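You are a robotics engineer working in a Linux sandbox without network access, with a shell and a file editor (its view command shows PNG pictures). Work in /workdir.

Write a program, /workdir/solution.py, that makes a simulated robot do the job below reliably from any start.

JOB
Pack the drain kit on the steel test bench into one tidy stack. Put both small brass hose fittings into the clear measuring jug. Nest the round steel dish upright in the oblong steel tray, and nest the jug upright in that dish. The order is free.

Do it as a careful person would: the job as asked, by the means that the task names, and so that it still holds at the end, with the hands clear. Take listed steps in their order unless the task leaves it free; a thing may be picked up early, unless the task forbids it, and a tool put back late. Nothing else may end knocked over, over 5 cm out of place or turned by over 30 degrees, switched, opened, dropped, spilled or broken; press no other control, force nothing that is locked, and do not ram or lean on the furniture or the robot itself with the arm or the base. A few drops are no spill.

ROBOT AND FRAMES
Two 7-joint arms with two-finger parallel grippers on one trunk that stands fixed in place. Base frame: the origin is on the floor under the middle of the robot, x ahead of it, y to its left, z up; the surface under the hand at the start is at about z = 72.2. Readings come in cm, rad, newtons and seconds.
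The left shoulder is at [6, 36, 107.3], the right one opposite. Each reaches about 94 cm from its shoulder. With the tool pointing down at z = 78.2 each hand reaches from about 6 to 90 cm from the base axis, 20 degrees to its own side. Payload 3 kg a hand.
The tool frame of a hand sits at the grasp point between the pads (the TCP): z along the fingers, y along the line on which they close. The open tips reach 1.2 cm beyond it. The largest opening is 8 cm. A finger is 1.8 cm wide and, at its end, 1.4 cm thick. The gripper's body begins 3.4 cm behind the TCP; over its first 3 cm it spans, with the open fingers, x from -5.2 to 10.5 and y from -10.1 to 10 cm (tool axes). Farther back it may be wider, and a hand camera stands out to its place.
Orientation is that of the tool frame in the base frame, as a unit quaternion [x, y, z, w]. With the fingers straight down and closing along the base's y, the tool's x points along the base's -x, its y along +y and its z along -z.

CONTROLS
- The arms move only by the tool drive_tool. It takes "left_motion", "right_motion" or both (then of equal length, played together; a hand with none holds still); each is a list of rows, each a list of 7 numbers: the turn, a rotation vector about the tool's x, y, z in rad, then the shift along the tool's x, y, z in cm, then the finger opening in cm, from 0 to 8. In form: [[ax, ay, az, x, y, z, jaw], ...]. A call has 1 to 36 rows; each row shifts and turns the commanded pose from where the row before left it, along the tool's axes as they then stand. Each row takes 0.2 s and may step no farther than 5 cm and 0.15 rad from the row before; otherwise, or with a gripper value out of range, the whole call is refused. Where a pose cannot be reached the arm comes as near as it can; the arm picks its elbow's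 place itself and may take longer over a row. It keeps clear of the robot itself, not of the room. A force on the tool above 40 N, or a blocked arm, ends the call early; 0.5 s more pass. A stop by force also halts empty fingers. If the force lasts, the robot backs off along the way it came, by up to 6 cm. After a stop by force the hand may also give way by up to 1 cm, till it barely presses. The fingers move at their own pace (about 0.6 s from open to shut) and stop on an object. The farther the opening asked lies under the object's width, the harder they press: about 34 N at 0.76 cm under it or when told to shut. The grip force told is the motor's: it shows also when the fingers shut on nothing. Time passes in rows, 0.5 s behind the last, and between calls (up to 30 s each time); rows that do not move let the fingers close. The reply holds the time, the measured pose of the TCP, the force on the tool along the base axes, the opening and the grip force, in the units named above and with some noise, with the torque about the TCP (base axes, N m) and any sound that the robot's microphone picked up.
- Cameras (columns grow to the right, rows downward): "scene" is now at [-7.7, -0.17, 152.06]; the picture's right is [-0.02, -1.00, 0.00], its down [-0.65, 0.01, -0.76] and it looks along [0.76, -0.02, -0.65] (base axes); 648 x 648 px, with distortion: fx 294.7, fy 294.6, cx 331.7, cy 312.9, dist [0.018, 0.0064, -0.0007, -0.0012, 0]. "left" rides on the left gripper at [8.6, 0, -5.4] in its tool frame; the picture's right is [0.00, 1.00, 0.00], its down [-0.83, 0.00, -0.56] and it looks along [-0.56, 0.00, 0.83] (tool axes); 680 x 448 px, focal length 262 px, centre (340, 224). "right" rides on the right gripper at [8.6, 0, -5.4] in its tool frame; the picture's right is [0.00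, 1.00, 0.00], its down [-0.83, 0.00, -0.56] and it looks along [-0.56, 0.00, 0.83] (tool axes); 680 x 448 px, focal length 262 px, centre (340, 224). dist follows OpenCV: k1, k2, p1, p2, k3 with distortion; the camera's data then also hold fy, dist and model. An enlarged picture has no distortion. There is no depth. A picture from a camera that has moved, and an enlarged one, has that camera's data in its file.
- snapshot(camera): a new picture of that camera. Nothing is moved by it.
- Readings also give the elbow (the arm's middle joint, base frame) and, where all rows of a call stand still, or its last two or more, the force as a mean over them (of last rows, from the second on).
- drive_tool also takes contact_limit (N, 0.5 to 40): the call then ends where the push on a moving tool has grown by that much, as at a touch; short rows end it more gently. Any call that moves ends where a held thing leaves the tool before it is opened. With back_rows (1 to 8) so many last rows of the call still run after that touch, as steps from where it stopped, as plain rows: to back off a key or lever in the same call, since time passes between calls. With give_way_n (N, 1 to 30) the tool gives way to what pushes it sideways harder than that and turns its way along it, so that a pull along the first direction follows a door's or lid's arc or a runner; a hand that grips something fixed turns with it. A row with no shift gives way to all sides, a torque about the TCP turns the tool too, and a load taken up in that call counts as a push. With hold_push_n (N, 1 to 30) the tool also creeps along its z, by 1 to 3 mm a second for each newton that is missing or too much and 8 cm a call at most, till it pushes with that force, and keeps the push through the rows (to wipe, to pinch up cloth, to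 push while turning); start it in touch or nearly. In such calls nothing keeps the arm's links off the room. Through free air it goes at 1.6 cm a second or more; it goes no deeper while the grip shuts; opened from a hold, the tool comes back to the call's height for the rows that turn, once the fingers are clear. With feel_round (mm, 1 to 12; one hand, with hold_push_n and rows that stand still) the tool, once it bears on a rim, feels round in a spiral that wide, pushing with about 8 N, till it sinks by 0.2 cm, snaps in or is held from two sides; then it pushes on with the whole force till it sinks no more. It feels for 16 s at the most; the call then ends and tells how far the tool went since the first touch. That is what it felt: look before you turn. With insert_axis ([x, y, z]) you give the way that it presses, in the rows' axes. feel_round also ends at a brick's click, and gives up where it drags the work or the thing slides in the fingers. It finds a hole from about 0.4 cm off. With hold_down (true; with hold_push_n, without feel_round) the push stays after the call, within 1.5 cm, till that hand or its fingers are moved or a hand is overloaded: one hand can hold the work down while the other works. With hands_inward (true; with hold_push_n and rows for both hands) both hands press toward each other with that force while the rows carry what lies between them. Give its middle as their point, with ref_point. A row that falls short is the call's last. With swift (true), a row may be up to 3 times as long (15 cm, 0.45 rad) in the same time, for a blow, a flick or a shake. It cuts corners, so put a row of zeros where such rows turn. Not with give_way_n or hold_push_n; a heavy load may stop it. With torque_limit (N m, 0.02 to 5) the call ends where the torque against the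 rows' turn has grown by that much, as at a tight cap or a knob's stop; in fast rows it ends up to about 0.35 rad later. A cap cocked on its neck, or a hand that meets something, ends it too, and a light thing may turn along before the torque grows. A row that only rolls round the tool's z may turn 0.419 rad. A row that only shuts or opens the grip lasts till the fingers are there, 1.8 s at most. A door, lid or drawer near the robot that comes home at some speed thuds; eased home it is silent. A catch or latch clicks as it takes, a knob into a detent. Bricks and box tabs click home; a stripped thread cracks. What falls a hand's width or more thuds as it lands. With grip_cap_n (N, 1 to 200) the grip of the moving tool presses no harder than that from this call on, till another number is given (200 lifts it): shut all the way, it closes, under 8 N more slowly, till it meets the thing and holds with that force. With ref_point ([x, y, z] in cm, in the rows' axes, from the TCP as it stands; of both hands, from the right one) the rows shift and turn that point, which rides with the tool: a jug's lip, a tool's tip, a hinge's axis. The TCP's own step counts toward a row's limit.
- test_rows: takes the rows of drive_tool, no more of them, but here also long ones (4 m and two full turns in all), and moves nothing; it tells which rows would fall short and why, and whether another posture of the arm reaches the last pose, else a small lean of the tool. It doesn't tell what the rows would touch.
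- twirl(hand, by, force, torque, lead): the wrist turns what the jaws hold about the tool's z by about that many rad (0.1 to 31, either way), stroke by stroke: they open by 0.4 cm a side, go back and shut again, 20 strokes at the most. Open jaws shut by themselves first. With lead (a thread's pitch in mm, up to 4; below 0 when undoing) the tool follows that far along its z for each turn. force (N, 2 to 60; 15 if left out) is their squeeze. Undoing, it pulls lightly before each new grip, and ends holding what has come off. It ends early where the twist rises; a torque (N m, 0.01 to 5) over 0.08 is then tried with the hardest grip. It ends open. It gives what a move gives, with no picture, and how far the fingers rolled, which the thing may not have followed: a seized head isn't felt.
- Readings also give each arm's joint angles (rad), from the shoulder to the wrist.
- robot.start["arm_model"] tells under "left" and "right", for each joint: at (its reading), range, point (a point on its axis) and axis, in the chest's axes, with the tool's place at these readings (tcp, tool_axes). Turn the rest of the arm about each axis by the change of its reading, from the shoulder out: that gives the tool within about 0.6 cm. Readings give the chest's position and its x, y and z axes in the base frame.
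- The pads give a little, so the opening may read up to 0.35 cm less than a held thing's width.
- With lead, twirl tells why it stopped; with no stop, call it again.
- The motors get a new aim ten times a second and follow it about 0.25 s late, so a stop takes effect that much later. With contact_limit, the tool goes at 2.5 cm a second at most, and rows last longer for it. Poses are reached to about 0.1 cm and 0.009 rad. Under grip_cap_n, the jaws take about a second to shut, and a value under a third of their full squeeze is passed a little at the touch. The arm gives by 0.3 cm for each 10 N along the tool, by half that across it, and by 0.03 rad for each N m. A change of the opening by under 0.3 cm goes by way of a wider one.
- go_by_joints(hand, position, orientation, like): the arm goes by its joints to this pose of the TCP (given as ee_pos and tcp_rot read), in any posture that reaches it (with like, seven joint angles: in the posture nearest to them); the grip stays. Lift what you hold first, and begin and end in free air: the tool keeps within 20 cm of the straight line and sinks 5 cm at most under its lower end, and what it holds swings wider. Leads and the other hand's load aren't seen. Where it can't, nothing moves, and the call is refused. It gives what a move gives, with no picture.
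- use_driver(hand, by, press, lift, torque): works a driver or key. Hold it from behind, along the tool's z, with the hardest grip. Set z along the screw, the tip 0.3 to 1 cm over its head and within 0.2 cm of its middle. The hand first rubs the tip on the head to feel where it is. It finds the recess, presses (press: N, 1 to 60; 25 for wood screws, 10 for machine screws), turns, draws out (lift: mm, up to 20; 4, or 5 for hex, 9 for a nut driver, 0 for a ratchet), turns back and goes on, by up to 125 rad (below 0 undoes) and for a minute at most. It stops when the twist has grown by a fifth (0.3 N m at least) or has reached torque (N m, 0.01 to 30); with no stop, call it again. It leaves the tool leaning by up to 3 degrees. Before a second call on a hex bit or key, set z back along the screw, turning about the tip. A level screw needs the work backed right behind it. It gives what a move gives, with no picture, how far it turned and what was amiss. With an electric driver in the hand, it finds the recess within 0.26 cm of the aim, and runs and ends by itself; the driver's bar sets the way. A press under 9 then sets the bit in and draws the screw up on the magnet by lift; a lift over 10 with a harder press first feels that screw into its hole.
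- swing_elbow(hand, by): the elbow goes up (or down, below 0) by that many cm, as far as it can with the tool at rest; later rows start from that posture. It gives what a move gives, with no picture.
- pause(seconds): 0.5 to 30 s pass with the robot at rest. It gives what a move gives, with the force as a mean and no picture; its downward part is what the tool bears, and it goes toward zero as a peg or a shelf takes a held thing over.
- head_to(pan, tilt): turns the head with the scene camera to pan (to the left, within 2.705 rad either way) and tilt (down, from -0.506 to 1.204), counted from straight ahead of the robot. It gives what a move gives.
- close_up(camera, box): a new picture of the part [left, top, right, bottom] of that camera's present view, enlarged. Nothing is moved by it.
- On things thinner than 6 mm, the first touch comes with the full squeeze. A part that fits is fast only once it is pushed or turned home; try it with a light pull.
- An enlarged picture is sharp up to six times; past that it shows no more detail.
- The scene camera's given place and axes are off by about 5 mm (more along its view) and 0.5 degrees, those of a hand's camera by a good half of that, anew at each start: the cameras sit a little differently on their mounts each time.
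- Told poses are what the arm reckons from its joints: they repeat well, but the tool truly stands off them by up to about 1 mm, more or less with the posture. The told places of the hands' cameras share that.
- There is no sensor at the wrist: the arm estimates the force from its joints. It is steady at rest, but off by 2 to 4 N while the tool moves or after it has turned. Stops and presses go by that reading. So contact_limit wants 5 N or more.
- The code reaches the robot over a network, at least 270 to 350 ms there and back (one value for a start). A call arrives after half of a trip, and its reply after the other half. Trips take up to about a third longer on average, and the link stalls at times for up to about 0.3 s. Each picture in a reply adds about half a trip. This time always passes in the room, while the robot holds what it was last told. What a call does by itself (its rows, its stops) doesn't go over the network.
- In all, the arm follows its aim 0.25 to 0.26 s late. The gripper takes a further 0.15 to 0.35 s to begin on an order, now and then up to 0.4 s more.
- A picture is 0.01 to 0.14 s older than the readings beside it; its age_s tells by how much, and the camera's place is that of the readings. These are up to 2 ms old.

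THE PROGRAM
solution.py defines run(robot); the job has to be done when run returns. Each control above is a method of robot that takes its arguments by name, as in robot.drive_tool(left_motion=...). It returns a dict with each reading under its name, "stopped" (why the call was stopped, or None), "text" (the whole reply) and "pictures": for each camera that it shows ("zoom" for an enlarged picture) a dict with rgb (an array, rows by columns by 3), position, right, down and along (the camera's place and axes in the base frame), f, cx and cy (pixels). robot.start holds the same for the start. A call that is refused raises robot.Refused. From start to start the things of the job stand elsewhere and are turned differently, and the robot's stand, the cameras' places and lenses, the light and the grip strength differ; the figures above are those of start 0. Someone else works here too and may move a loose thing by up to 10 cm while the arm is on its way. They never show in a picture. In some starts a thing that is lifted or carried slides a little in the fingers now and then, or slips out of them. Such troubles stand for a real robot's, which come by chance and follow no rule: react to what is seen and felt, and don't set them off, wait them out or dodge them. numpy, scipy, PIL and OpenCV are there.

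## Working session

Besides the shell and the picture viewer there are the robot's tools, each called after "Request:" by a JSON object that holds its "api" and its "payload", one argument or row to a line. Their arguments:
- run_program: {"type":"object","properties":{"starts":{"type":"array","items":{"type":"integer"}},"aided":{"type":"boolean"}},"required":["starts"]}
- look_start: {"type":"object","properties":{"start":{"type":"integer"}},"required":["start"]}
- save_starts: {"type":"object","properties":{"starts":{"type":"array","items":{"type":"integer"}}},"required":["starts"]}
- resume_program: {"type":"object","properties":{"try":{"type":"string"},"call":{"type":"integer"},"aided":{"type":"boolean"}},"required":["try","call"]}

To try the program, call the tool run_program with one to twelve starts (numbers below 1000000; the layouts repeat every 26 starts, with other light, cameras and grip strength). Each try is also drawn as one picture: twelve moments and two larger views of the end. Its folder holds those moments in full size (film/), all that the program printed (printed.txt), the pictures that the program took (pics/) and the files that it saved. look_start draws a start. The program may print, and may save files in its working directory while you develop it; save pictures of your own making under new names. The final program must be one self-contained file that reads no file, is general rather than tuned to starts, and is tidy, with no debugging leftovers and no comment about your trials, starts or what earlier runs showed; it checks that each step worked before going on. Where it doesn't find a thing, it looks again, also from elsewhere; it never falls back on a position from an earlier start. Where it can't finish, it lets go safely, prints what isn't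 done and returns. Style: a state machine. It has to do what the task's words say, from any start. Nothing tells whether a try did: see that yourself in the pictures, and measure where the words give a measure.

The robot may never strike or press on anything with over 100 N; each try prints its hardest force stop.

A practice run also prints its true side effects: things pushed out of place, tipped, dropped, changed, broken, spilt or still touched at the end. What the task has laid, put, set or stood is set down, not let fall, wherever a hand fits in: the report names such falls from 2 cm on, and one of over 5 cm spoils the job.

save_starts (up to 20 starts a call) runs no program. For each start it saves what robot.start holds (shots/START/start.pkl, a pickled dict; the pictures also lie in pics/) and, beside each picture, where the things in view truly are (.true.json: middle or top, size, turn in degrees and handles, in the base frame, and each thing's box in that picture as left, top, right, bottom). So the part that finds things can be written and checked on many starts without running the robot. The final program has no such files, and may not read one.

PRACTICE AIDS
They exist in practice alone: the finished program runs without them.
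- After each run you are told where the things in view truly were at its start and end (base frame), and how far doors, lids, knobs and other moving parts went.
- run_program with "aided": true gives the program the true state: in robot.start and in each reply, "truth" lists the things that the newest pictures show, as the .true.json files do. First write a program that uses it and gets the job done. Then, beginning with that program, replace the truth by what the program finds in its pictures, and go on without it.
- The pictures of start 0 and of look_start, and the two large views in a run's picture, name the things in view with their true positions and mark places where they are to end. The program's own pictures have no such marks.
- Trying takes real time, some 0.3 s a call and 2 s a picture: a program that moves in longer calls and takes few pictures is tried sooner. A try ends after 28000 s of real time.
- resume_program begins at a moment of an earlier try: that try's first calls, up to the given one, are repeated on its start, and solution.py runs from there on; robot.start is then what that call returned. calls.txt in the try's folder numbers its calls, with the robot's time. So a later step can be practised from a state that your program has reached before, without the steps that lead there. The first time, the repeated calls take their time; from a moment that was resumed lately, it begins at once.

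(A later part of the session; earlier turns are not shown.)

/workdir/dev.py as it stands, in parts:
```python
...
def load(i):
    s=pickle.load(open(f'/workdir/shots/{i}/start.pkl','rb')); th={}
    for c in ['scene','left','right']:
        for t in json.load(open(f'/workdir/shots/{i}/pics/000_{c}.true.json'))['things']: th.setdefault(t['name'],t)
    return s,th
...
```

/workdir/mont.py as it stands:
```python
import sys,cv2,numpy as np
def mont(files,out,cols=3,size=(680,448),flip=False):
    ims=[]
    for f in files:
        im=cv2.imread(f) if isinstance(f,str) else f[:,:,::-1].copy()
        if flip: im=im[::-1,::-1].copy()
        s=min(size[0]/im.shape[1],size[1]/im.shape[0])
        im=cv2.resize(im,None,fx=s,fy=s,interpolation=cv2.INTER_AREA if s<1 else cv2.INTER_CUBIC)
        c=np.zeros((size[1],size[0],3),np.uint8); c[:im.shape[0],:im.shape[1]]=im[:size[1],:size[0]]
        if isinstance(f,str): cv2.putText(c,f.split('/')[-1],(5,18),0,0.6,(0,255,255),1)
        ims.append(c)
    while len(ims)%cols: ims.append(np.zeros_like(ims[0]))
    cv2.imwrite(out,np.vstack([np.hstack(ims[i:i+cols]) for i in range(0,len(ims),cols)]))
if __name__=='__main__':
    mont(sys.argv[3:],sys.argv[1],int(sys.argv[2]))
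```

```bash
cd /workdir && ls && cat parts/1_head.py && cat parts/2_vision.py
```

```text
bench.pkl
dev.py
exp2.py
exp3.py
exp4.py
exp5.py
lib0.py
mont.py
ov.py
parts
pics
room1.py
room2.py
runs
shape1.py
shots
solution.py
start0
t1.py
t2.py
t3.py
t4.py
t5.py
tab.py
v
"""Pack the drain kit: both brass fittings into the jug, the dish into the tray, the jug into the dish.

Lengths are in cm and angles in degrees unless a name says otherwise; places are in the base frame.
"""
import copy
import itertools
from dataclasses import dataclass

import cv2
import numpy as np
from scipy import fft, ndimage
from scipy.spatial.transform import Rotation

BENCH_Z = 72.2
UP = np.array([0.0, 0.0, 1.0])


# ---------------------------------------------------------------- geometry

def turn(axis, degrees):
    return Rotation.from_euler(axis, degrees, degrees=True).as_matrix()


def heading(vector):
    return np.degrees(np.arctan2(vector[1], vector[0]))


def toward(degrees):
    return turn("z", degrees)[:, 0]


def wrap(degrees):
    return (degrees + 180) % 360 - 180


def length(vectors):
    return np.linalg.norm(vectors, axis=-1)


def ring(radius, z, count=72):
    angles = np.linspace(0, 2 * np.pi, count, endpoint=False)
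    return np.stack([radius * np.cos(angles), radius * np.sin(angles), z + 0 * angles], axis=1)


def polyline(corners, spacing):
    """Evenly spaced points along the straight pieces between corners."""
    corners = np.asarray(corners, float)
    run = np.concatenate([[0], np.cumsum(length(np.diff(corners, axis=0)))])
    at = np.linspace(0, run[-1], max(2, int(run[-1] / spacing) + 1))
    return np.stack([np.interp(at, run, column) for column in corners.T], axis=1)


def lattice(*axes):
    return np.array(list(itertools.product(*axes)), float)


class Pose:
    """A place p and an orientation R; pose @ other chains poses or moves points."""

    def __init__(self, p=(0, 0, 0), R=np.eye(3)):
        self.p, self.R = np.array(p, float), np.array(R, float)

    def __matmul__(self, other):
        if isinstance(other, Pose):
            return Pose(self.p + self.R @ other.p, self.R @ other.R)
        return self.p + np.asarray(other, float) @ self.R.T

    def inverse(self):
        return Pose(-self.p @ self.R, self.R.T)

    def shifted(self, by):
        return Pose(self.p + by, self.R)

    def turned(self, rotvec):
        return Pose(self.p, Rotation.from_rotvec(rotvec).as_matrix() @ self.R)

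    def backed(self, distance):
        """The pose drawn back along its own z."""
        return self.shifted(-distance * self.R[:, 2])

    def rotvec_to(self, other):
        return Rotation.from_matrix(other.R @ self.R.T).as_rotvec()

    def blend(self, other, share):
        return self.turned(share * self.rotvec_to(other)).shifted(share * (other.p - self.p))

    def levelled(self):
        axis = np.cross(self.R[:, 2], UP)
        return self.turned(axis * np.radians(self.tilt) / max(length(axis), 1e-9))

    @property
    def yaw(self):
        return heading(self.levelled().R[:, 0])

    @property
    def tilt(self):
        return np.degrees(np.arccos(np.clip(self.R[2, 2], -1, 1)))


def standing(xy, yaw=0.0, height=0.0):
    return Pose([xy[0], xy[1], BENCH_Z + height], turn("z", yaw))


# ---------------------------------------------------------------- pictures

class View:
    """One picture with its camera model and a mask of the pixels that may be used."""

    def __init__(self, picture):
        self.rgb = np.asarray(picture["rgb"], np.float32)
        self.grey = self.rgb.mean(axis=2)
        self.eye = np.array(picture["position"], float)
        self.axes = np.array([picture["right"], picture["down"], picture["along"]], float)
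        self.focal = np.array([picture["f"], picture.get("fy", picture["f"])], float)
        self.centre = np.array([picture["cx"], picture["cy"]], float) - 0.5
        self.dist = picture.get("dist")
        self.usable = np.ones(self.grey.shape, np.float32)
        self.grain = max(0.5, float(np.median(np.abs(np.diff(self.grey, axis=1)))))

    def depth(self, points):
        return (points - self.eye) @ self.axes[2]

    def project(self, points):
        local = (points - self.eye) @ self.axes.T
        xy = np.clip(local[..., :2] / np.maximum(local[..., 2:], 1e-3), -20, 20)
        if self.dist is not None:
            k1, k2, p1, p2, k3 = self.dist
            xy = np.clip(xy, -2, 2)
            x, y = xy[..., 0], xy[..., 1]
            r2 = x * x + y * y
            gain = 1 + k1 * r2 + k2 * r2 ** 2 + k3 * r2 ** 3
            xy = np.stack([x * gain + 2 * p1 * x * y + p2 * (r2 + 2 * x * x),
                           y * gain + p1 * (r2 + 2 * y * y) + 2 * p2 * x * y], axis=-1)
        return self.centre + self.focal * xy

    @staticmethod
    def sample(image, pixels, border=cv2.BORDER_REPLICATE):
        pixels = pixels.astype(np.float32)
        return cv2.remap(image, pixels.reshape(len(pixels), -1, 2), None, cv2.INTER_LINEAR,
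                         borderMode=border).reshape(pixels.shape[:-1] + image.shape[2:])

    def shows(self, pixels):
        return self.sample(self.usable, pixels, cv2.BORDER_CONSTANT) > 0.99

    def without(self, *solids):
        """This view with the outlines of some convex solids, given by their corners, masked out."""
        view = copy.copy(self)
        view.usable = self.usable.copy()
        for corners in solids:
            ahead = corners[self.depth(corners) > 0.5]
            if len(ahead) > 2:
                hull = cv2.convexHull(np.round(self.project(ahead)).astype(np.int32))
                cv2.fillConvexPoly(view.usable, hull, 0)
                cv2.polylines(view.usable, [hull], True, 0, 5)
        return view


class Chart:
    """A level grid over a rectangle in some frame, on to which pictures are laid."""

    def __init__(self, frame, low, high, cell):
        self.frame, self.low, self.cell = frame, np.array(low, float), cell
        x, y = np.meshgrid(np.arange(low[0], high[0], cell), np.arange(low[1], high[1], cell))
        self.points = frame @ np.stack([x, y, 0 * x], axis=-1)

    def pixels(self, view, height):
        return view.project(self.points + height * UP)

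    def edges(self, view, height):
        """The picture's edges at that height as complex numbers: strength, and twice the direction across them."""
        pixels = self.pixels(view, height)
        shrink = np.median(view.focal[0] * self.cell / length(self.points + height * UP - view.eye))
        grey = view.sample(cv2.GaussianBlur(view.grey, None, max(0.6, 0.4 * shrink)), pixels)
        dy, dx = np.gradient(cv2.GaussianBlur(grey, None, 0.7))
        power = cv2.GaussianBlur(dx * dx + dy * dy, None, 2.0) + (0.5 * view.grain) ** 2
        return np.complex64((dx + 1j * dy) ** 2 / power * ndimage.binary_erosion(view.shows(pixels), iterations=2))


# ---------------------------------------------------------------- outlines of the things

def with_tangents(points, closed=True):
    ahead = np.roll(points, -1, axis=0) - np.roll(points, 1, axis=0) if closed else np.gradient(points, axis=0)
    return np.hstack([points, ahead / length(ahead)[:, None]])


def segment(start, end, spacing):
    return with_tangents(polyline([start, end], spacing), closed=False)


def rounded_rectangle(half_x, half_y, radius, z):
    arc = ring(radius, z, 32)
    corners = [arc[np.arange(8 * k, 8 * k + 9) % 32] + [sx * (half_x - radius), sy * (half_y - radius), 0]
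               for k, (sx, sy) in enumerate([(1, 1), (-1, 1), (-1, -1), (1, -1)])]
    corners = np.vstack(corners)
    return polyline(np.vstack([corners, corners[:1]]), 0.5)[:-1]


class Shape:
    """A thing's sharp edges as rows of a point and its tangent, about the middle of its foot."""
    levels = ()
    yaws = (0,)

    def edges(self, eye):
        """The edges that show from a place given in the thing's own frame."""
        return np.vstack(self.levels)


class Bench(Shape):
    """The bench top and the motor bolted to it, about the middle of the front edge; x points to the wall."""
    depth, half_width = 56.7, 75.6
    motor = Pose([13.7, -24.4, 11.2], turn("z", 14))
    outline = np.array([[0, -half_width, 0], [depth, -half_width, 0], [depth, half_width, 0], [0, half_width, 0]])
    levels = (np.vstack([segment(a, b, 1.5) for a, b in zip(outline, np.roll(outline, 1, axis=0))]),)
    yaws = np.arange(-70, 70, 1.5)

    def edges(self, eye):
        flange = [with_tangents(self.motor @ ring(radius, depth, 48)[:, [2, 0, 1]])
                  for radius, depth in ((10.5, 0.8), (7.0, 0.2)) if (self.motor.inverse() @ eye)[0] < -8]
        return np.vstack([*self.levels, *flange])


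class Tray(Shape):
    """x is across the tray, y along it."""
    height = 3.5
    levels = (with_tangents(rounded_rectangle(6.45, 8.95, 1.3, height)),)
    yaws = range(0, 180, 5)


class Dish(Shape):
    height, radius, floor = 4.2, 7.5, 1.4
    levels = (with_tangents(ring(7.47, 4.15, 96)), with_tangents(ring(6.25, floor, 72)))

    def edges(self, eye):
        rim, floor = self.levels
        sight = eye - floor[:, :3]
        passes = floor[:, :2] + sight[:, :2] * (self.height - self.floor) / np.maximum(sight[:, 2:], 0.1)
        return np.vstack([rim, floor[length(passes) < self.radius - 0.6]])


class Jug(Shape):
    """x points to the handle, -x to the spout."""
    height, radius, foot_radius = 14.5, 5.95, 4.9
    levels = (with_tangents(ring(6.0 + 1.25 * np.exp(-(np.linspace(-180, 180, 90, endpoint=False) / 21) ** 2),
                                 14.45, 90)),
              with_tangents(ring(4.85, 0.2, 48)),
              np.vstack([with_tangents(polyline([[6.2, y, 13.1], [8.9, y, 13.1]], 0.4), closed=False)
                         for y in (-0.95, 0.95)]))
    yaws = range(0, 360, 10)

    def edges(self, eye):
        flare = (self.radius - self.foot_radius) / self.height
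        graze = (self.foot_radius + flare * eye[2]) / max(length(eye[:2]), 1e-6)
        sides = [] if graze > 0.98 else [
            with_tangents(polyline([(self.foot_radius + flare * z) * toward(heading(eye) + off) + z * UP
                                    for z in (0.8, 11.5)], 0.5), closed=False)
            for off in np.degrees(np.arccos(graze)) * np.array([-1, 1])]
        return np.vstack([*self.levels, *sides])


BENCH, TRAY, DISH, JUG = Bench(), Tray(), Dish(), Jug()


# ---------------------------------------------------------------- finding outlines in pictures

def search(shape, views, chart, count=3, slack=0.5):
    """The best few upright poses of a shape on a chart, by the match of edge directions."""
    rows, columns = chart.points.shape[:2]
    margin = int(max(length(level[:, :2]).max() for level in shape.levels) / chart.cell)
    size = [fft.next_fast_len(n + margin) for n in (rows, columns)]
    spectra = [fft.fft2(ndimage.gaussian_filter(sum(chart.edges(view, level[0, 2]) for view in views),
                                                slack / chart.cell), size) for level in shape.levels]
    best, best_yaw = np.full((rows, columns), -np.inf), np.zeros((rows, columns))
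    for yaw in shape.yaws:
        product = 0
        for level, spectrum in zip(shape.levels, spectra):
            spots = np.round(level[:, :3] @ turn("z", yaw).T / chart.cell).astype(int)
            template = np.zeros(size, np.complex64)
            np.add.at(template, (spots[:, 1], spots[:, 0]), np.exp(2j * np.radians(heading(level[:, 3:].T) + yaw + 90)))
            product = product + spectrum * fft.fft2(template).conj()
        score = fft.ifft2(product).real[:rows, :columns]
        best_yaw[score > best] = yaw
        best = np.maximum(best, score)
    peaks = np.argwhere(best == ndimage.maximum_filter(best, size=int(6 * slack / chart.cell) | 1))
    peaks = sorted(map(tuple, peaks), key=lambda cell: -best[cell])[:count]
    return [Pose(chart.points[cell], chart.frame.R @ turn("z", best_yaw[cell])) for cell in peaks]


def probe(shape, pose, view, reach):
    """Looks across each projected edge point, up to reach cm away, for an edge that runs the same way.

    Gives the points, their normals in the picture, the edges' offsets, their strengths and the pixels per cm.
    """
    edges = shape.edges(pose.inverse() @ view.eye)
    points = pose @ edges[:, :3]
    pixels = view.project(points)
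    along = view.project(points + 0.05 * edges[:, 3:] @ pose.R.T) - pixels
    seen = view.shows(pixels) & (view.depth(points) > 2)
    if seen.sum() < 3:
        return None
    points, pixels, along = points[seen], pixels[seen], along[seen]
    along /= np.maximum(length(along), 1e-9)[:, None]
    normal = along[:, ::-1] * [1, -1]
    scale = view.focal[0] / view.depth(points)
    step = np.maximum(reach * scale / 10, 0.5)[:, None, None, None]
    stride = np.clip(0.1 * scale, 0.7, 2.5)[:, None, None, None]
    patch = view.sample(view.grey, pixels[:, None, None]
                        + np.arange(-20, 21)[:, None, None] * step * normal[:, None, None]
                        + np.arange(-3, 4)[:, None] * stride * along[:, None, None])
    slope = ndimage.gaussian_filter1d(patch.mean(axis=2), 1.3, axis=1, order=1)
    power = ndimage.gaussian_filter1d(slope ** 2, 1.6, axis=1)
    noise = (0.2 * view.grain) ** 2
    strength = power / (power + 2 * ndimage.gaussian_filter1d(power, 7, axis=1) + 3 * noise)
    index = np.arange(10, 31)
    peak = index[np.argmax((strength * power ** 0.1)[:, index] * np.exp(-((index - 20) / 14) ** 2), axis=1)]
    before, at, after = (power[np.arange(len(peak)), peak + k] for k in (-1, 0, 1))
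    shift = np.clip(0.5 * (after - before) / np.maximum(2 * at - before - after, 1e-9), -1, 1)
    offset = (peak - 20 + shift) * step[:, 0, 0, 0]
    return points, normal, offset, strength[np.arange(len(peak)), peak], scale


ON_BENCH = (3, 3, 0.25, 0.3, 0.3, 20)
LOOSE = (3, 3, 3, 15, 15, 20)


@dataclass
class Match:
    pose: Pose
    share: float
    seen: float


def fit(shape, guess, views, spread=ON_BENCH, reaches=(1.2, 0.8, 0.5, 0.3, 0.2)):
    """Pulls a shape's edges on to the pictures' edges; spread is the doubt in x, y, z and the turns about them."""
    pose = guess
    doubt = np.concatenate([spread[:3], np.radians(spread[3:])])
    for reach in np.repeat(reaches, 2):
        rows, misses, trust = [], [], []
        for points, normal, offset, strength, scale, view in (
                (*found, view) for view in views if (found := probe(shape, pose, view, reach))):
            pull = np.stack([((view.project(points + 0.01 * axis) - view.project(points)) * normal).sum(axis=1)
                             for axis in np.eye(3)], axis=1) / 0.01
            unit = np.maximum(0.35 * reach * scale, 1.0)
            rows.append(np.hstack([pull, np.cross(points - pose.p, pull)]) / unit[:, None])
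            misses.append(offset / unit)
            trust.append(np.clip(strength / 0.4, 0, 1) ** 2)
        if not rows:
            return Match(guess, 0.0, 0.0)
        rows, misses, trust = np.vstack(rows), np.concatenate(misses), np.concatenate(trust)
        drift = np.concatenate([pose.p - guess.p, guess.rotvec_to(pose)])
        change, weight = np.zeros(6), trust
        for _ in range(4):
            change = np.linalg.solve(0.3 * rows.T @ (rows * weight[:, None]) + np.diag(doubt ** -2),
                                     0.3 * rows.T @ (misses * weight) - drift / doubt ** 2)
            weight = trust / (1 + (misses - rows @ change) ** 2) ** 2
        pose = pose.shifted(change[:3]).turned(change[3:])
    total = len(shape.edges(pose.inverse() @ views[0].eye))
    return Match(pose, float(weight.mean()), len(weight) / total)


def tones(views, points):
    """How light each point looks, on a log scale: one row for each view, NaN where it does not show."""
    pixels = [view.project(points) for view in views]
    return np.array([np.where(view.shows(at), np.log(view.sample(view.grey, at) + 10), np.nan)
                     for view, at in zip(views, pixels)])


def find_bench(views):
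    """The bench by its outline; the dark body of the motor settles which outline, and where along its length."""
    motor = BENCH.motor @ np.vstack([lattice(range(6, 28, 3), (-7, -3.5, 0, 3.5, 7), [7.5]),
                                     lattice((8, 12, 16), (11, 13, 15), (0, 5))])
    bare = np.vstack([lattice(range(4, 50, 6), (-70, -62, -54, 35, 45, 55, 65), [0]),
                      lattice((2, 5), range(-48, 32, 6), [0])])
    slides = np.arange(-45, 45, 1.5)[:, None, None] * np.array([0, 1, 0])
    matches = []
    for guess in search(BENCH, views, Chart(standing((0, 0)), (-20, -140), (160, 160), 1.0), 6, 1.0):
        light, dark = tones(views, guess @ (bare + slides)), tones(views, guess @ (motor + slides))
        darker = np.ma.median(np.ma.masked_invalid(light), axis=2).filled(np.nan)[..., None] - dark
        darkness = np.nan_to_num(np.clip(darker, 0, 0.5)).mean(axis=(0, 2))
        guess = guess @ Pose(slides[darkness.argmax(), 0])
        match = fit(BENCH, guess, views, (3, 4, 0.1, 0.1, 0.1, 3), (4, 3, 2, 1.2))
        matches.append((darkness.max() * match.share * match.seen, match, darkness.max()))
    return matches
```

```bash
cd /workdir && cat dev.py && cat t2.py && cat lib0.py && cat exp4.py
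```

```text
import glob,json,pickle,sys,time
src=''.join(open(f).read() for f in sorted(glob.glob('/workdir/parts/[0-9]*.py')))
exec(compile(src,'sol','exec'),globals())
from mont import mont
def load(i):
    s=pickle.load(open(f'/workdir/shots/{i}/start.pkl','rb')); th={}
    for c in ['scene','left','right']:
        for t in json.load(open(f'/workdir/shots/{i}/pics/000_{c}.true.json'))['things']: th.setdefault(t['name'],t)
    return s,th
def pic(f):
    if f.endswith('.pkl'): return pickle.load(open(f,'rb'))['pic']
    p=json.load(open(f[:-4]+'.json')); p['rgb']=cv2.imread(f)[:,:,::-1].copy(); return p
def over(view,items,s=2,flip=True,gain=1.3):
    im=cv2.resize(np.clip(view.rgb*gain*(0.6+0.4*view.usable[...,None]),0,255).astype(np.uint8),None,fx=s,fy=s,interpolation=cv2.INTER_CUBIC)
    cols=[(255,0,0),(0,255,0),(0,128,255),(255,255,0),(255,0,255),(0,255,255)]
    for i,(sh,po) in enumerate(items):
        P=po@sh.edges(po.inverse()@view.eye)[:,:3] if isinstance(sh,Shape) else po@sh
        for u,v in view.project(P):
            if abs(u)<5000 and abs(v)<5000: cv2.circle(im,(int(round((u+.5)*s-.5)),int(round((v+.5)*s-.5))),1,cols[i%6],-1)
    return im[::-1,::-1].copy() if flip else im
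def save(im,f='v/a.png'): cv2.imwrite(f,im[:,:,::-1])
def true_poses(th):
    o={}
    t=th.get('drip tray'); 
    if t: o['tray']=standing(t['top'],t['yaw'])
    t=th.get('steel parts dish')
    if t: o['dish']=standing(t['centre'],t['yaw'],t['centre'][2]-74.3)
    t=th.get('jug')
    if t: o['jug']=standing(t['top'],t['yaw'],t['top'][2]-72.6)
    return o
np.set_printoptions(precision=2,suppress=True,linewidth=200)
from dev import *
def hand_views(s):
    out=[]
    for h in('left','right'):
        tool=Pose(s[h+'_ee_pos'],Rotation.from_quat(s[h+'_tcp_rot']).as_matrix()); g=s[h+'_finger_gap']/2
        out.append(View(s['pictures'][h]).without(*[tool@np.array([[x,sg*y,z] for x in(-1,1) for y,z in[(g,1.3),(g+1.45,1.3),(g,-3.6),(g+2.7,-3.6),(g+2.7,-2.2)]]) for sg in(-1,1)]))
    return out
if __name__=='__main__':
  out={}
  for i in range(46):
    s,th=load(i); views=hand_views(s)+[View(s['pictures']['scene'])]
    t=time.time(); ms=find_bench(views)
    ms.sort(key=lambda m:-m[0]); b=ms[0][1].pose
    S=b@[13.7,-24.4,0]
    e=S[:2]-np.round((S[:2]-[0,1.2])/5)*5-[0,1.2]
    print(i,S[:2],e,round(b.yaw,1),th.get('motor shaft',{}).get('pivot'),[(round(float(sc),2),round(float(d),2),int(length(m.pose.p-b.p))) for sc,m,d in ms[:6]],round(time.time()-t,1))
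    out[i]=(b.p,b.R)
  pickle.dump(out,open('bench.pkl','wb'))
import numpy as np, pickle, time
from scipy.spatial.transform import Rotation as Rot
def pose(r,h): return np.array(r[h+'_ee_pos'],float), Rot.from_quat(r[h+'_tcp_rot']).as_matrix()
def rows_to(p,R,p1,R1,jaw,step=4.5,turn=0.13):
    rv=Rot.from_matrix(R.T@R1).as_rotvec()
    n=max(1,int(np.ceil(max(np.linalg.norm(p1-p)/step,np.linalg.norm(rv)/turn))))
    rows=[]
    for i in range(n):
        Ri=R@Rot.from_rotvec(rv*i/n).as_matrix()
        rows.append([*(rv/n),*(Ri.T@(p1-p)/n),jaw])
    return [[float(x) for x in r] for r in rows]
DOWN=np.diag([-1.,1,-1])
def orient(yaw=0,pitch=0,roll=0):
    # pitch>0: fingers lean forward
    return Rot.from_euler('z',yaw,degrees=True).as_matrix()@Rot.from_euler('y',-pitch,degrees=True).as_matrix()@Rot.from_euler('x',roll,degrees=True).as_matrix()@DOWN
class B:
    def __init__(s,robot): s.robot=robot; s.r=robot.start; s.n=0; s.log=[]
    def go(s,h,p1,R1=None,jaw=8,step=4.5,**kw):
        p,R=pose(s.r,h)
        if R1 is None: R1=R
        p1=np.array(p1,float)
        rows=rows_to(p,R,p1,R1,jaw,step)
        for i in range(0,len(rows),36):
            t=time.time()
            s.r=s.robot.drive_tool(**{h+'_motion':rows[i:i+36]},**kw)
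            if s.r['stopped']: break
        p,R=pose(s.r,h)
        print('go',h,p1.round(1),'err',(p-p1).round(2),np.round(Rot.from_matrix(R.T@R1).magnitude(),3),s.r['stopped'],'F',s.r[h+'_contact_force'],'gap',s.r[h+'_finger_gap'],s.r[h+'_grip_force'],'pics',list(s.r.get('pictures',{})),'t',s.r['t'])
        return s.r
    def keep(s,name,r,cam):
        pickle.dump({'pic':r['pictures'][cam],'r':{k:v for k,v in r.items() if k!='pictures'}},open(f'{name}.pkl','wb'))
    def snap(s,cam,name):
        r=s.robot.snapshot(camera=cam); s.keep(name,r,cam); return r['pictures'][cam]
    def zoom(s,cam,pic,P,rad,name):
        d=np.array(P)-pic['position']; z=d@pic['along']
        u=pic['cx']+pic['f']*(d@pic['right'])/z; v=pic['cy']+pic['f']*(d@pic['down'])/z
        w=pic['f']*rad/z
        H,W=pic['rgb'].shape[:2]
        box=[int(max(0,u-w)),int(max(0,v-w)),int(min(W,u+w)),int(min(H,v+w))]
        r=s.robot.close_up(camera=cam,box=box)
        z=r['pictures']['zoom']
        print('zoom',name,box,{k:(v if k!='rgb' else v.shape) for k,v in z.items()})
        s.keep(name,r,'zoom'); return z
def truth(r): return {t['name']:t for t in r['truth']}
def Rz(d): return Rot.from_euler('z',d,degrees=True).as_matrix()
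D='steel parts dish'; TR='drip tray'; J='measuring jug'; U='brass hose union'; N='brass hose nipple'
KN={}
def show(b,names,cam='left',tag=''):
    r=b.robot.snapshot(camera=cam); T=truth(r); KN.update(T)
    print('  ',tag,' | '.join(n[-5:]+' '+' '.join(str(v) for k,v in T[n].items() if k in('centre','yaw','tilt','foot_top_z','top')) for n in names if n in T))
    return KN
def go(b,h,p1,R1=None,jaw=8,step=4.5,turn=0.13,**kw):
    p,R=pose(b.r,h)
    if R1 is None: R1=R
    p1=np.array(p1,float)
    rows=rows_to(p,R,p1,R1,jaw,step,turn)
    for i in range(0,len(rows),36):
        b.r=b.robot.drive_tool(**{h+'_motion':rows[i:i+36]},**kw)
        if b.r['stopped']: print('STOP',b.r['stopped']); break
    p,R=pose(b.r,h)
    if np.linalg.norm(p-p1)>0.5: print('short',p1.round(1),(p-p1).round(1))
    if b.r['stopped'] and 'left the tool' in b.r['stopped']: raise Lost
def F(b,h='left'): return f"F{b.r[h+'_contact_force']} gap {b.r[h+'_finger_gap']} {b.r[h+'_grip_force']}"
class Lost(Exception): pass
def run(robot):
    try: main(robot)
    except Lost: pass
def main(robot):
    b=B(robot)
    T=truth(robot.start); KN.update(T)
    dish=np.array(T[D]['centre']); tray=np.array(T[TR]['top']); jug=np.array(T['jug']['top'])
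    for h,n,y0 in(('left',U,-60),('right',N,-22)):
      for k in range(3):
       try:
        un=np.array(KN[n]['centre'])
        R=orient(y0+(KN[n]['yaw']-y0+30)%60-30)
        g=np.array([*un[:2],74.9])
        go(b,h,g+[0,0,16],R,jaw=6)
        show(b,[n],h); g=np.array([*KN[n]['centre'][:2],74.9])
        go(b,h,g+[0,0,8],R,jaw=6)
        go(b,h,g,R,jaw=5,step=1.5)
        go(b,h,g,R,jaw=0); print(F(b,h))
        go(b,h,g+[0,0,16],R,jaw=0)
        g=np.array([*jug[:2],84.2])
        go(b,h,g+[0,0,7],R,jaw=0)
        go(b,h,g,R,jaw=0,step=1.5)
        go(b,h,g,R,jaw=4)
        go(b,h,g+[0,0,12],R,jaw=4)
        go(b,h,[50,35 if h=='left' else -45,110],orient())
        break
       except Lost:
        go(b,h,[50,35 if h=='left' else -45,110],orient()); show(b,[n],h)
    show(b,[U,N,'jug'],'scene')
    az=180; sg=1
    u=Rz(az)@[1,0,0]
    R=orient(az+90*sg,0,13*sg)
    g=np.array([*dish[:2],75.3])+6.9*u
    go(b,'left',g-R[:,2]*15,R,jaw=3)
    go(b,'left',g,R,jaw=3,step=1.5)
    go(b,'left',g,R,jaw=0); print(F(b))
    show(b,[D],tag='pinched')
    go(b,'left',g+[0,0,6],R,jaw=0,step=1.0)
    show(b,[D],tag='lifted')
    R=orient(az+90*sg,0,20*sg)
    go(b,'left',g+[0,0,6],R,jaw=0)
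    T=show(b,[D],tag='rolled')
    p,R=pose(b.r,'left')
    off=p-np.array(T[D]['centre'])
    turn=8
    for dt in [0,-4,-8,-13,-17,-21,-26,-39,-13]:
        R2=Rz(turn+dt)@R
        tray=np.array(T[TR]['top'])
        g2=np.array([*tray[:2],79.0])+Rz(turn+dt)@off
        go(b,'left',g2,R2,jaw=0,step=1.5,turn=0.06)
        T=show(b,[D],tag=f'dt {dt} above')
        p,_=pose(b.r,'left')
        g2=p+[*(tray-T[D]['centre'])[:2],79.0-T[D]['centre'][2]]
        go(b,'left',g2-[0,0,1],R2,jaw=0)
        go(b,'left',g2-[0,0,2.5],R2,jaw=0,step=0.2)
        T=show(b,[D,TR],tag=F(b))
        if dt==-39: last=True
        if not(dt==-13 and 'last' in locals()): go(b,'left',g2,R2,jaw=0,step=1)
    p,R=pose(b.r,'left')
    go(b,'left',p,R,jaw=1.6)
    T=show(b,[D,TR],tag='open')
    go(b,'left',p-R[:,2]*3,R,jaw=1.6,step=0.5)
    go(b,'left',p+[-3,0,18],R,jaw=1.6)
    T=show(b,[D,TR],tag='away')
    az=150; u=Rz(az)@[1,0,0]
    R=orient(az+90,0,4)
    g=np.array([*jug[:2],84.8])+5.7*u
    go(b,'left',g+[0,0,12],R,jaw=3); b.snap('left','j0')
    go(b,'left',g,R,jaw=3,step=1.5)
    go(b,'left',g,R,jaw=0)
    show(b,[U,N,J,'jug'],tag=F(b)); b.snap('left','j1')
    go(b,'left',g+[0,0,7],R,jaw=0,step=1.0)
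    T=show(b,[U,N,J,'jug'],tag=F(b)); b.snap('left','j2')
    b.r=robot.pause(seconds=5); T=show(b,[J,'jug'],tag=F(b))
    tilt=T[J]['tilt']
    go(b,'left',g+[0,0,7],orient(az+90,0,4+tilt),jaw=0,step=1.0)
    T=show(b,[U,N,J,'jug'],tag=F(b))
    p,R=pose(b.r,'left')
    off=p-T['jug']['top']
    R=Rz(30)@R
    g2=np.array([*T[D]['centre'][:2],81.0])+Rz(30)@off
    go(b,'left',g2,R,jaw=0,step=2.0)
    T=show(b,[J,D,'jug','parts dish'],tag=F(b)); b.snap('left','j3')
    g2=g2+[*(np.array(T[D]['centre'])-T['jug']['top'])[:2],0]
    go(b,'left',g2-[0,0,2],R,jaw=0,step=1)
    for dz in [3.6,4.0,4.4,4.8]:
        go(b,'left',g2-[0,0,dz],R,jaw=0,step=0.2)
        T=show(b,[J,D,'jug'],tag=F(b))
    p,R=pose(b.r,'left')
    go(b,'left',p,R,jaw=2.5)
    T=show(b,[J,D,'jug'],tag='open')
    go(b,'left',p+[0,0,10],R,jaw=2.5,step=1)
    b.snap('left','j4')
    go(b,'left',[40,45,110],orient(),jaw=8)
    T=show(b,[J,D,'jug','drip tray'],tag='away')
    robot.pause(seconds=30)
    T=show(b,[J,D,'jug','drip tray'],tag='30s')
    b.zoom('scene',robot.start['pictures']['scene'],tray+[0,0,8],16,'end')
```

View /workdir/start0/pics/000_scene.png

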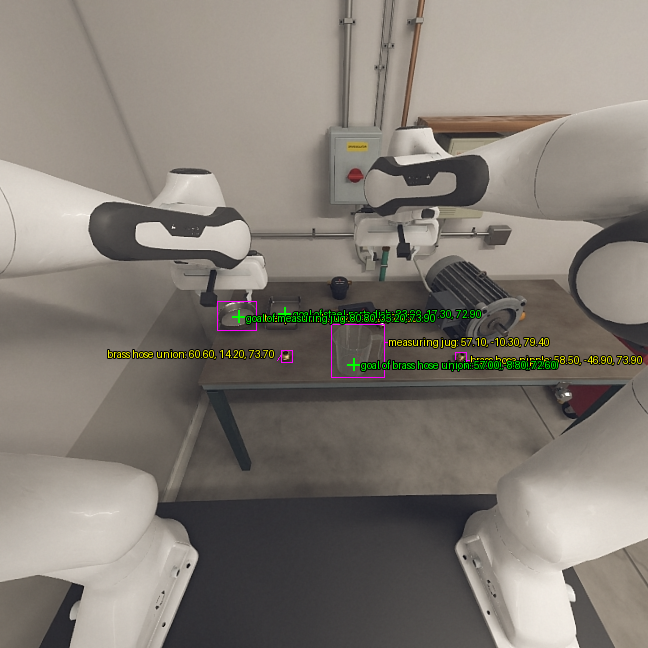

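```bash
cd /workdir && cat mont.py && cat t5.py && cat t4.py && cat shots/0/pics/000_scene.true.json | head -c 3000; ls shots/0 shots/0/pics
```

```text
import sys,cv2,numpy as np
def mont(files,out,cols=3,size=(680,448),flip=False):
    ims=[]
    for f in files:
        im=cv2.imread(f) if isinstance(f,str) else f[:,:,::-1].copy()
        if flip: im=im[::-1,::-1].copy()
        s=min(size[0]/im.shape[1],size[1]/im.shape[0])
        im=cv2.resize(im,None,fx=s,fy=s,interpolation=cv2.INTER_AREA if s<1 else cv2.INTER_CUBIC)
        c=np.zeros((size[1],size[0],3),np.uint8); c[:im.shape[0],:im.shape[1]]=im[:size[1],:size[0]]
        if isinstance(f,str): cv2.putText(c,f.split('/')[-1],(5,18),0,0.6,(0,255,255),1)
        ims.append(c)
    while len(ims)%cols: ims.append(np.zeros_like(ims[0]))
    cv2.imwrite(out,np.vstack([np.hstack(ims[i:i+cols]) for i in range(0,len(ims),cols)]))
if __name__=='__main__':
    mont(sys.argv[3:],sys.argv[1],int(sys.argv[2]))
from t2 import *
import cProfile,pstats
s,th=load(3); views=hand_views(s)+[View(s['pictures']['scene'])]
cProfile.run('find_bench(views)','/tmp/p'); pstats.Stats('/tmp/p').sort_stats('tottime').print_stats(6)
from dev import *
M=Pose([50,-48.8,83.4],turn('z',14))
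def vring(r,a): q=ring(r,a,60); return q[:,[2,0,1]]
box=polyline([[6,9,6],[17.5,9,6],[17.5,17,6],[6,17,6],[6,9,6],[6,17,6],[6,17,-4.8],[17.5,17,-4.8],[17.5,17,6]],0.7)
fins=np.vstack([polyline([[4,y,np.sqrt(10.5**2-y*y)],[30,y,np.sqrt(10.5**2-y*y)]],1) for y in(-6,0,6)])
ims=[]
for n in ['m1','m2','m3','m4','m5','m6']:
    v=View(pic(f'runs/007_start23/{n}.pkl'))
    ims.append(over(v,[(vring(11,0.3),M),(vring(7.5,0.3),M),(box,M),(fins,M),(vring(10.3,34),M),(vring(1.4,-4.5),M)],1))
mont(ims,'v/a.png',2)
{"time_s": 0.0, "things": [{"name": "brass hose nipple", "centre": [58.5, -46.9, 73.9], "size": [3.5, 3.0, 3.5], "yaw": -159.0, "tilt": 0, "foot_top_z": [72.2, 75.7], "box": [455, 352, 466, 363]}, {"name": "jug", "top": [57.0, -8.8, 72.6], "size": [7.2, 7.2], "yaw": -86.0}, {"name": "brass hose union", "centre": [60.6, 14.2, 73.7], "size": [3.9, 3.4, 3.0], "yaw": 102.0, "tilt": 0, "foot_top_z": [72.2, 75.2], "box": [281, 350, 292, 362]}, {"name": "steel parts dish", "centre": [80.8, 35.2, 74.3], "size": [15.0, 14.6, 4.2], "yaw": 6.0, "tilt": 0, "foot_top_z": [72.2, 76.4], "box": [217, 301, 256, 330]}, {"name": "drip tray", "top": [83.9, 17.3, 72.6], "size": [12.4, 17.4], "yaw": 89.0}, {"name": "measuring jug", "centre": [57.1, -10.3, 79.4], "size": [17.3, 12.0, 14.5], "yaw": -86.0, "tilt": 0, "foot_top_z": [72.2, 86.7], "handles": [[57.7, -18.3, 80.2]], "box": [331, 324, 384, 377]}, {"name": "parts dish", "top": [80.8, 35.2, 73.6], "size": [9.4, 9.4], "yaw": 6.0}]}shots/0:
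pics
start.pkl

shots/0/pics:
000_left.json
000_left.png
000_left.true.json
000_right.json
000_right.png
000_right.true.json
000_scene.json
000_scene.png
000_scene.true.json
```

```bash
cd /workdir && cat > /tmp/a.py <<'E'
from dev import *
s,th=load(0)
for h in('left','right'):
    for k,v in s['arm_model'][h].items(): print(h,k,v)
print(s['chest axes'],s['chest position'])
for i in range(26):
    s,th=load(i)
    g=lambda n,k:(np.array(th[n][k][:2]),int(th[n]['yaw'])) if n in th else None
    print(i,np.round(s['left_ee_pos']),np.round(s['right_ee_pos']),s['head pan, tilt'],'N',g('brass hose nipple','centre'),'U',g('brass hose union','centre'),'J',g('jug','top'),'D',g('steel parts dish','centre'),'T',g('drip tray','top'))
E
PYTHONPATH=. python3 /tmp/a.py | sed 's/array//g'; ls runs/003_start18 runs/004_start23 runs/006_start23
```

```text
runs/003_start18:
calls.txt
film
film.png
l1.pkl
l2.pkl
l3.pkl
pics
printed.txt
r1.pkl
r2.pkl
r3.pkl
s_dish.pkl
s_jug.pkl
s_tray.pkl
solution.py
z_dish1.pkl
z_dish2.pkl
z_jug1.pkl
z_jug2.pkl
z_ni.pkl
z_tray1.pkl
z_tray2.pkl
z_un.pkl

runs/004_start23:
a.pkl
b.pkl
c.pkl
calls.txt
d.pkl
e.pkl
end.pkl
f.pkl
film
film.png
g.pkl
h.pkl
i.pkl
pics
printed.txt
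solution.py

runs/006_start23:
b.pkl
c.pkl
calls.txt
d.pkl
e.pkl
end.pkl
film
film.png
pics
printed.txt
solution.pyTraceback (most recent call last):
  File "/tmp/a.py", line 1, in <module>
    from dev import *
  File "/workdir/dev.py", line 3, in <module>
    exec(compile(src,'sol','exec'),globals())
    ~~~~^^^^^^^^^^^^^^^^^^^^^^^^^^^^^^^^^^^^^
  File "sol", line 9, in <module>
    return s,th
    ^^^^^^
ModuleNotFoundError: No module named 'cv2'
```

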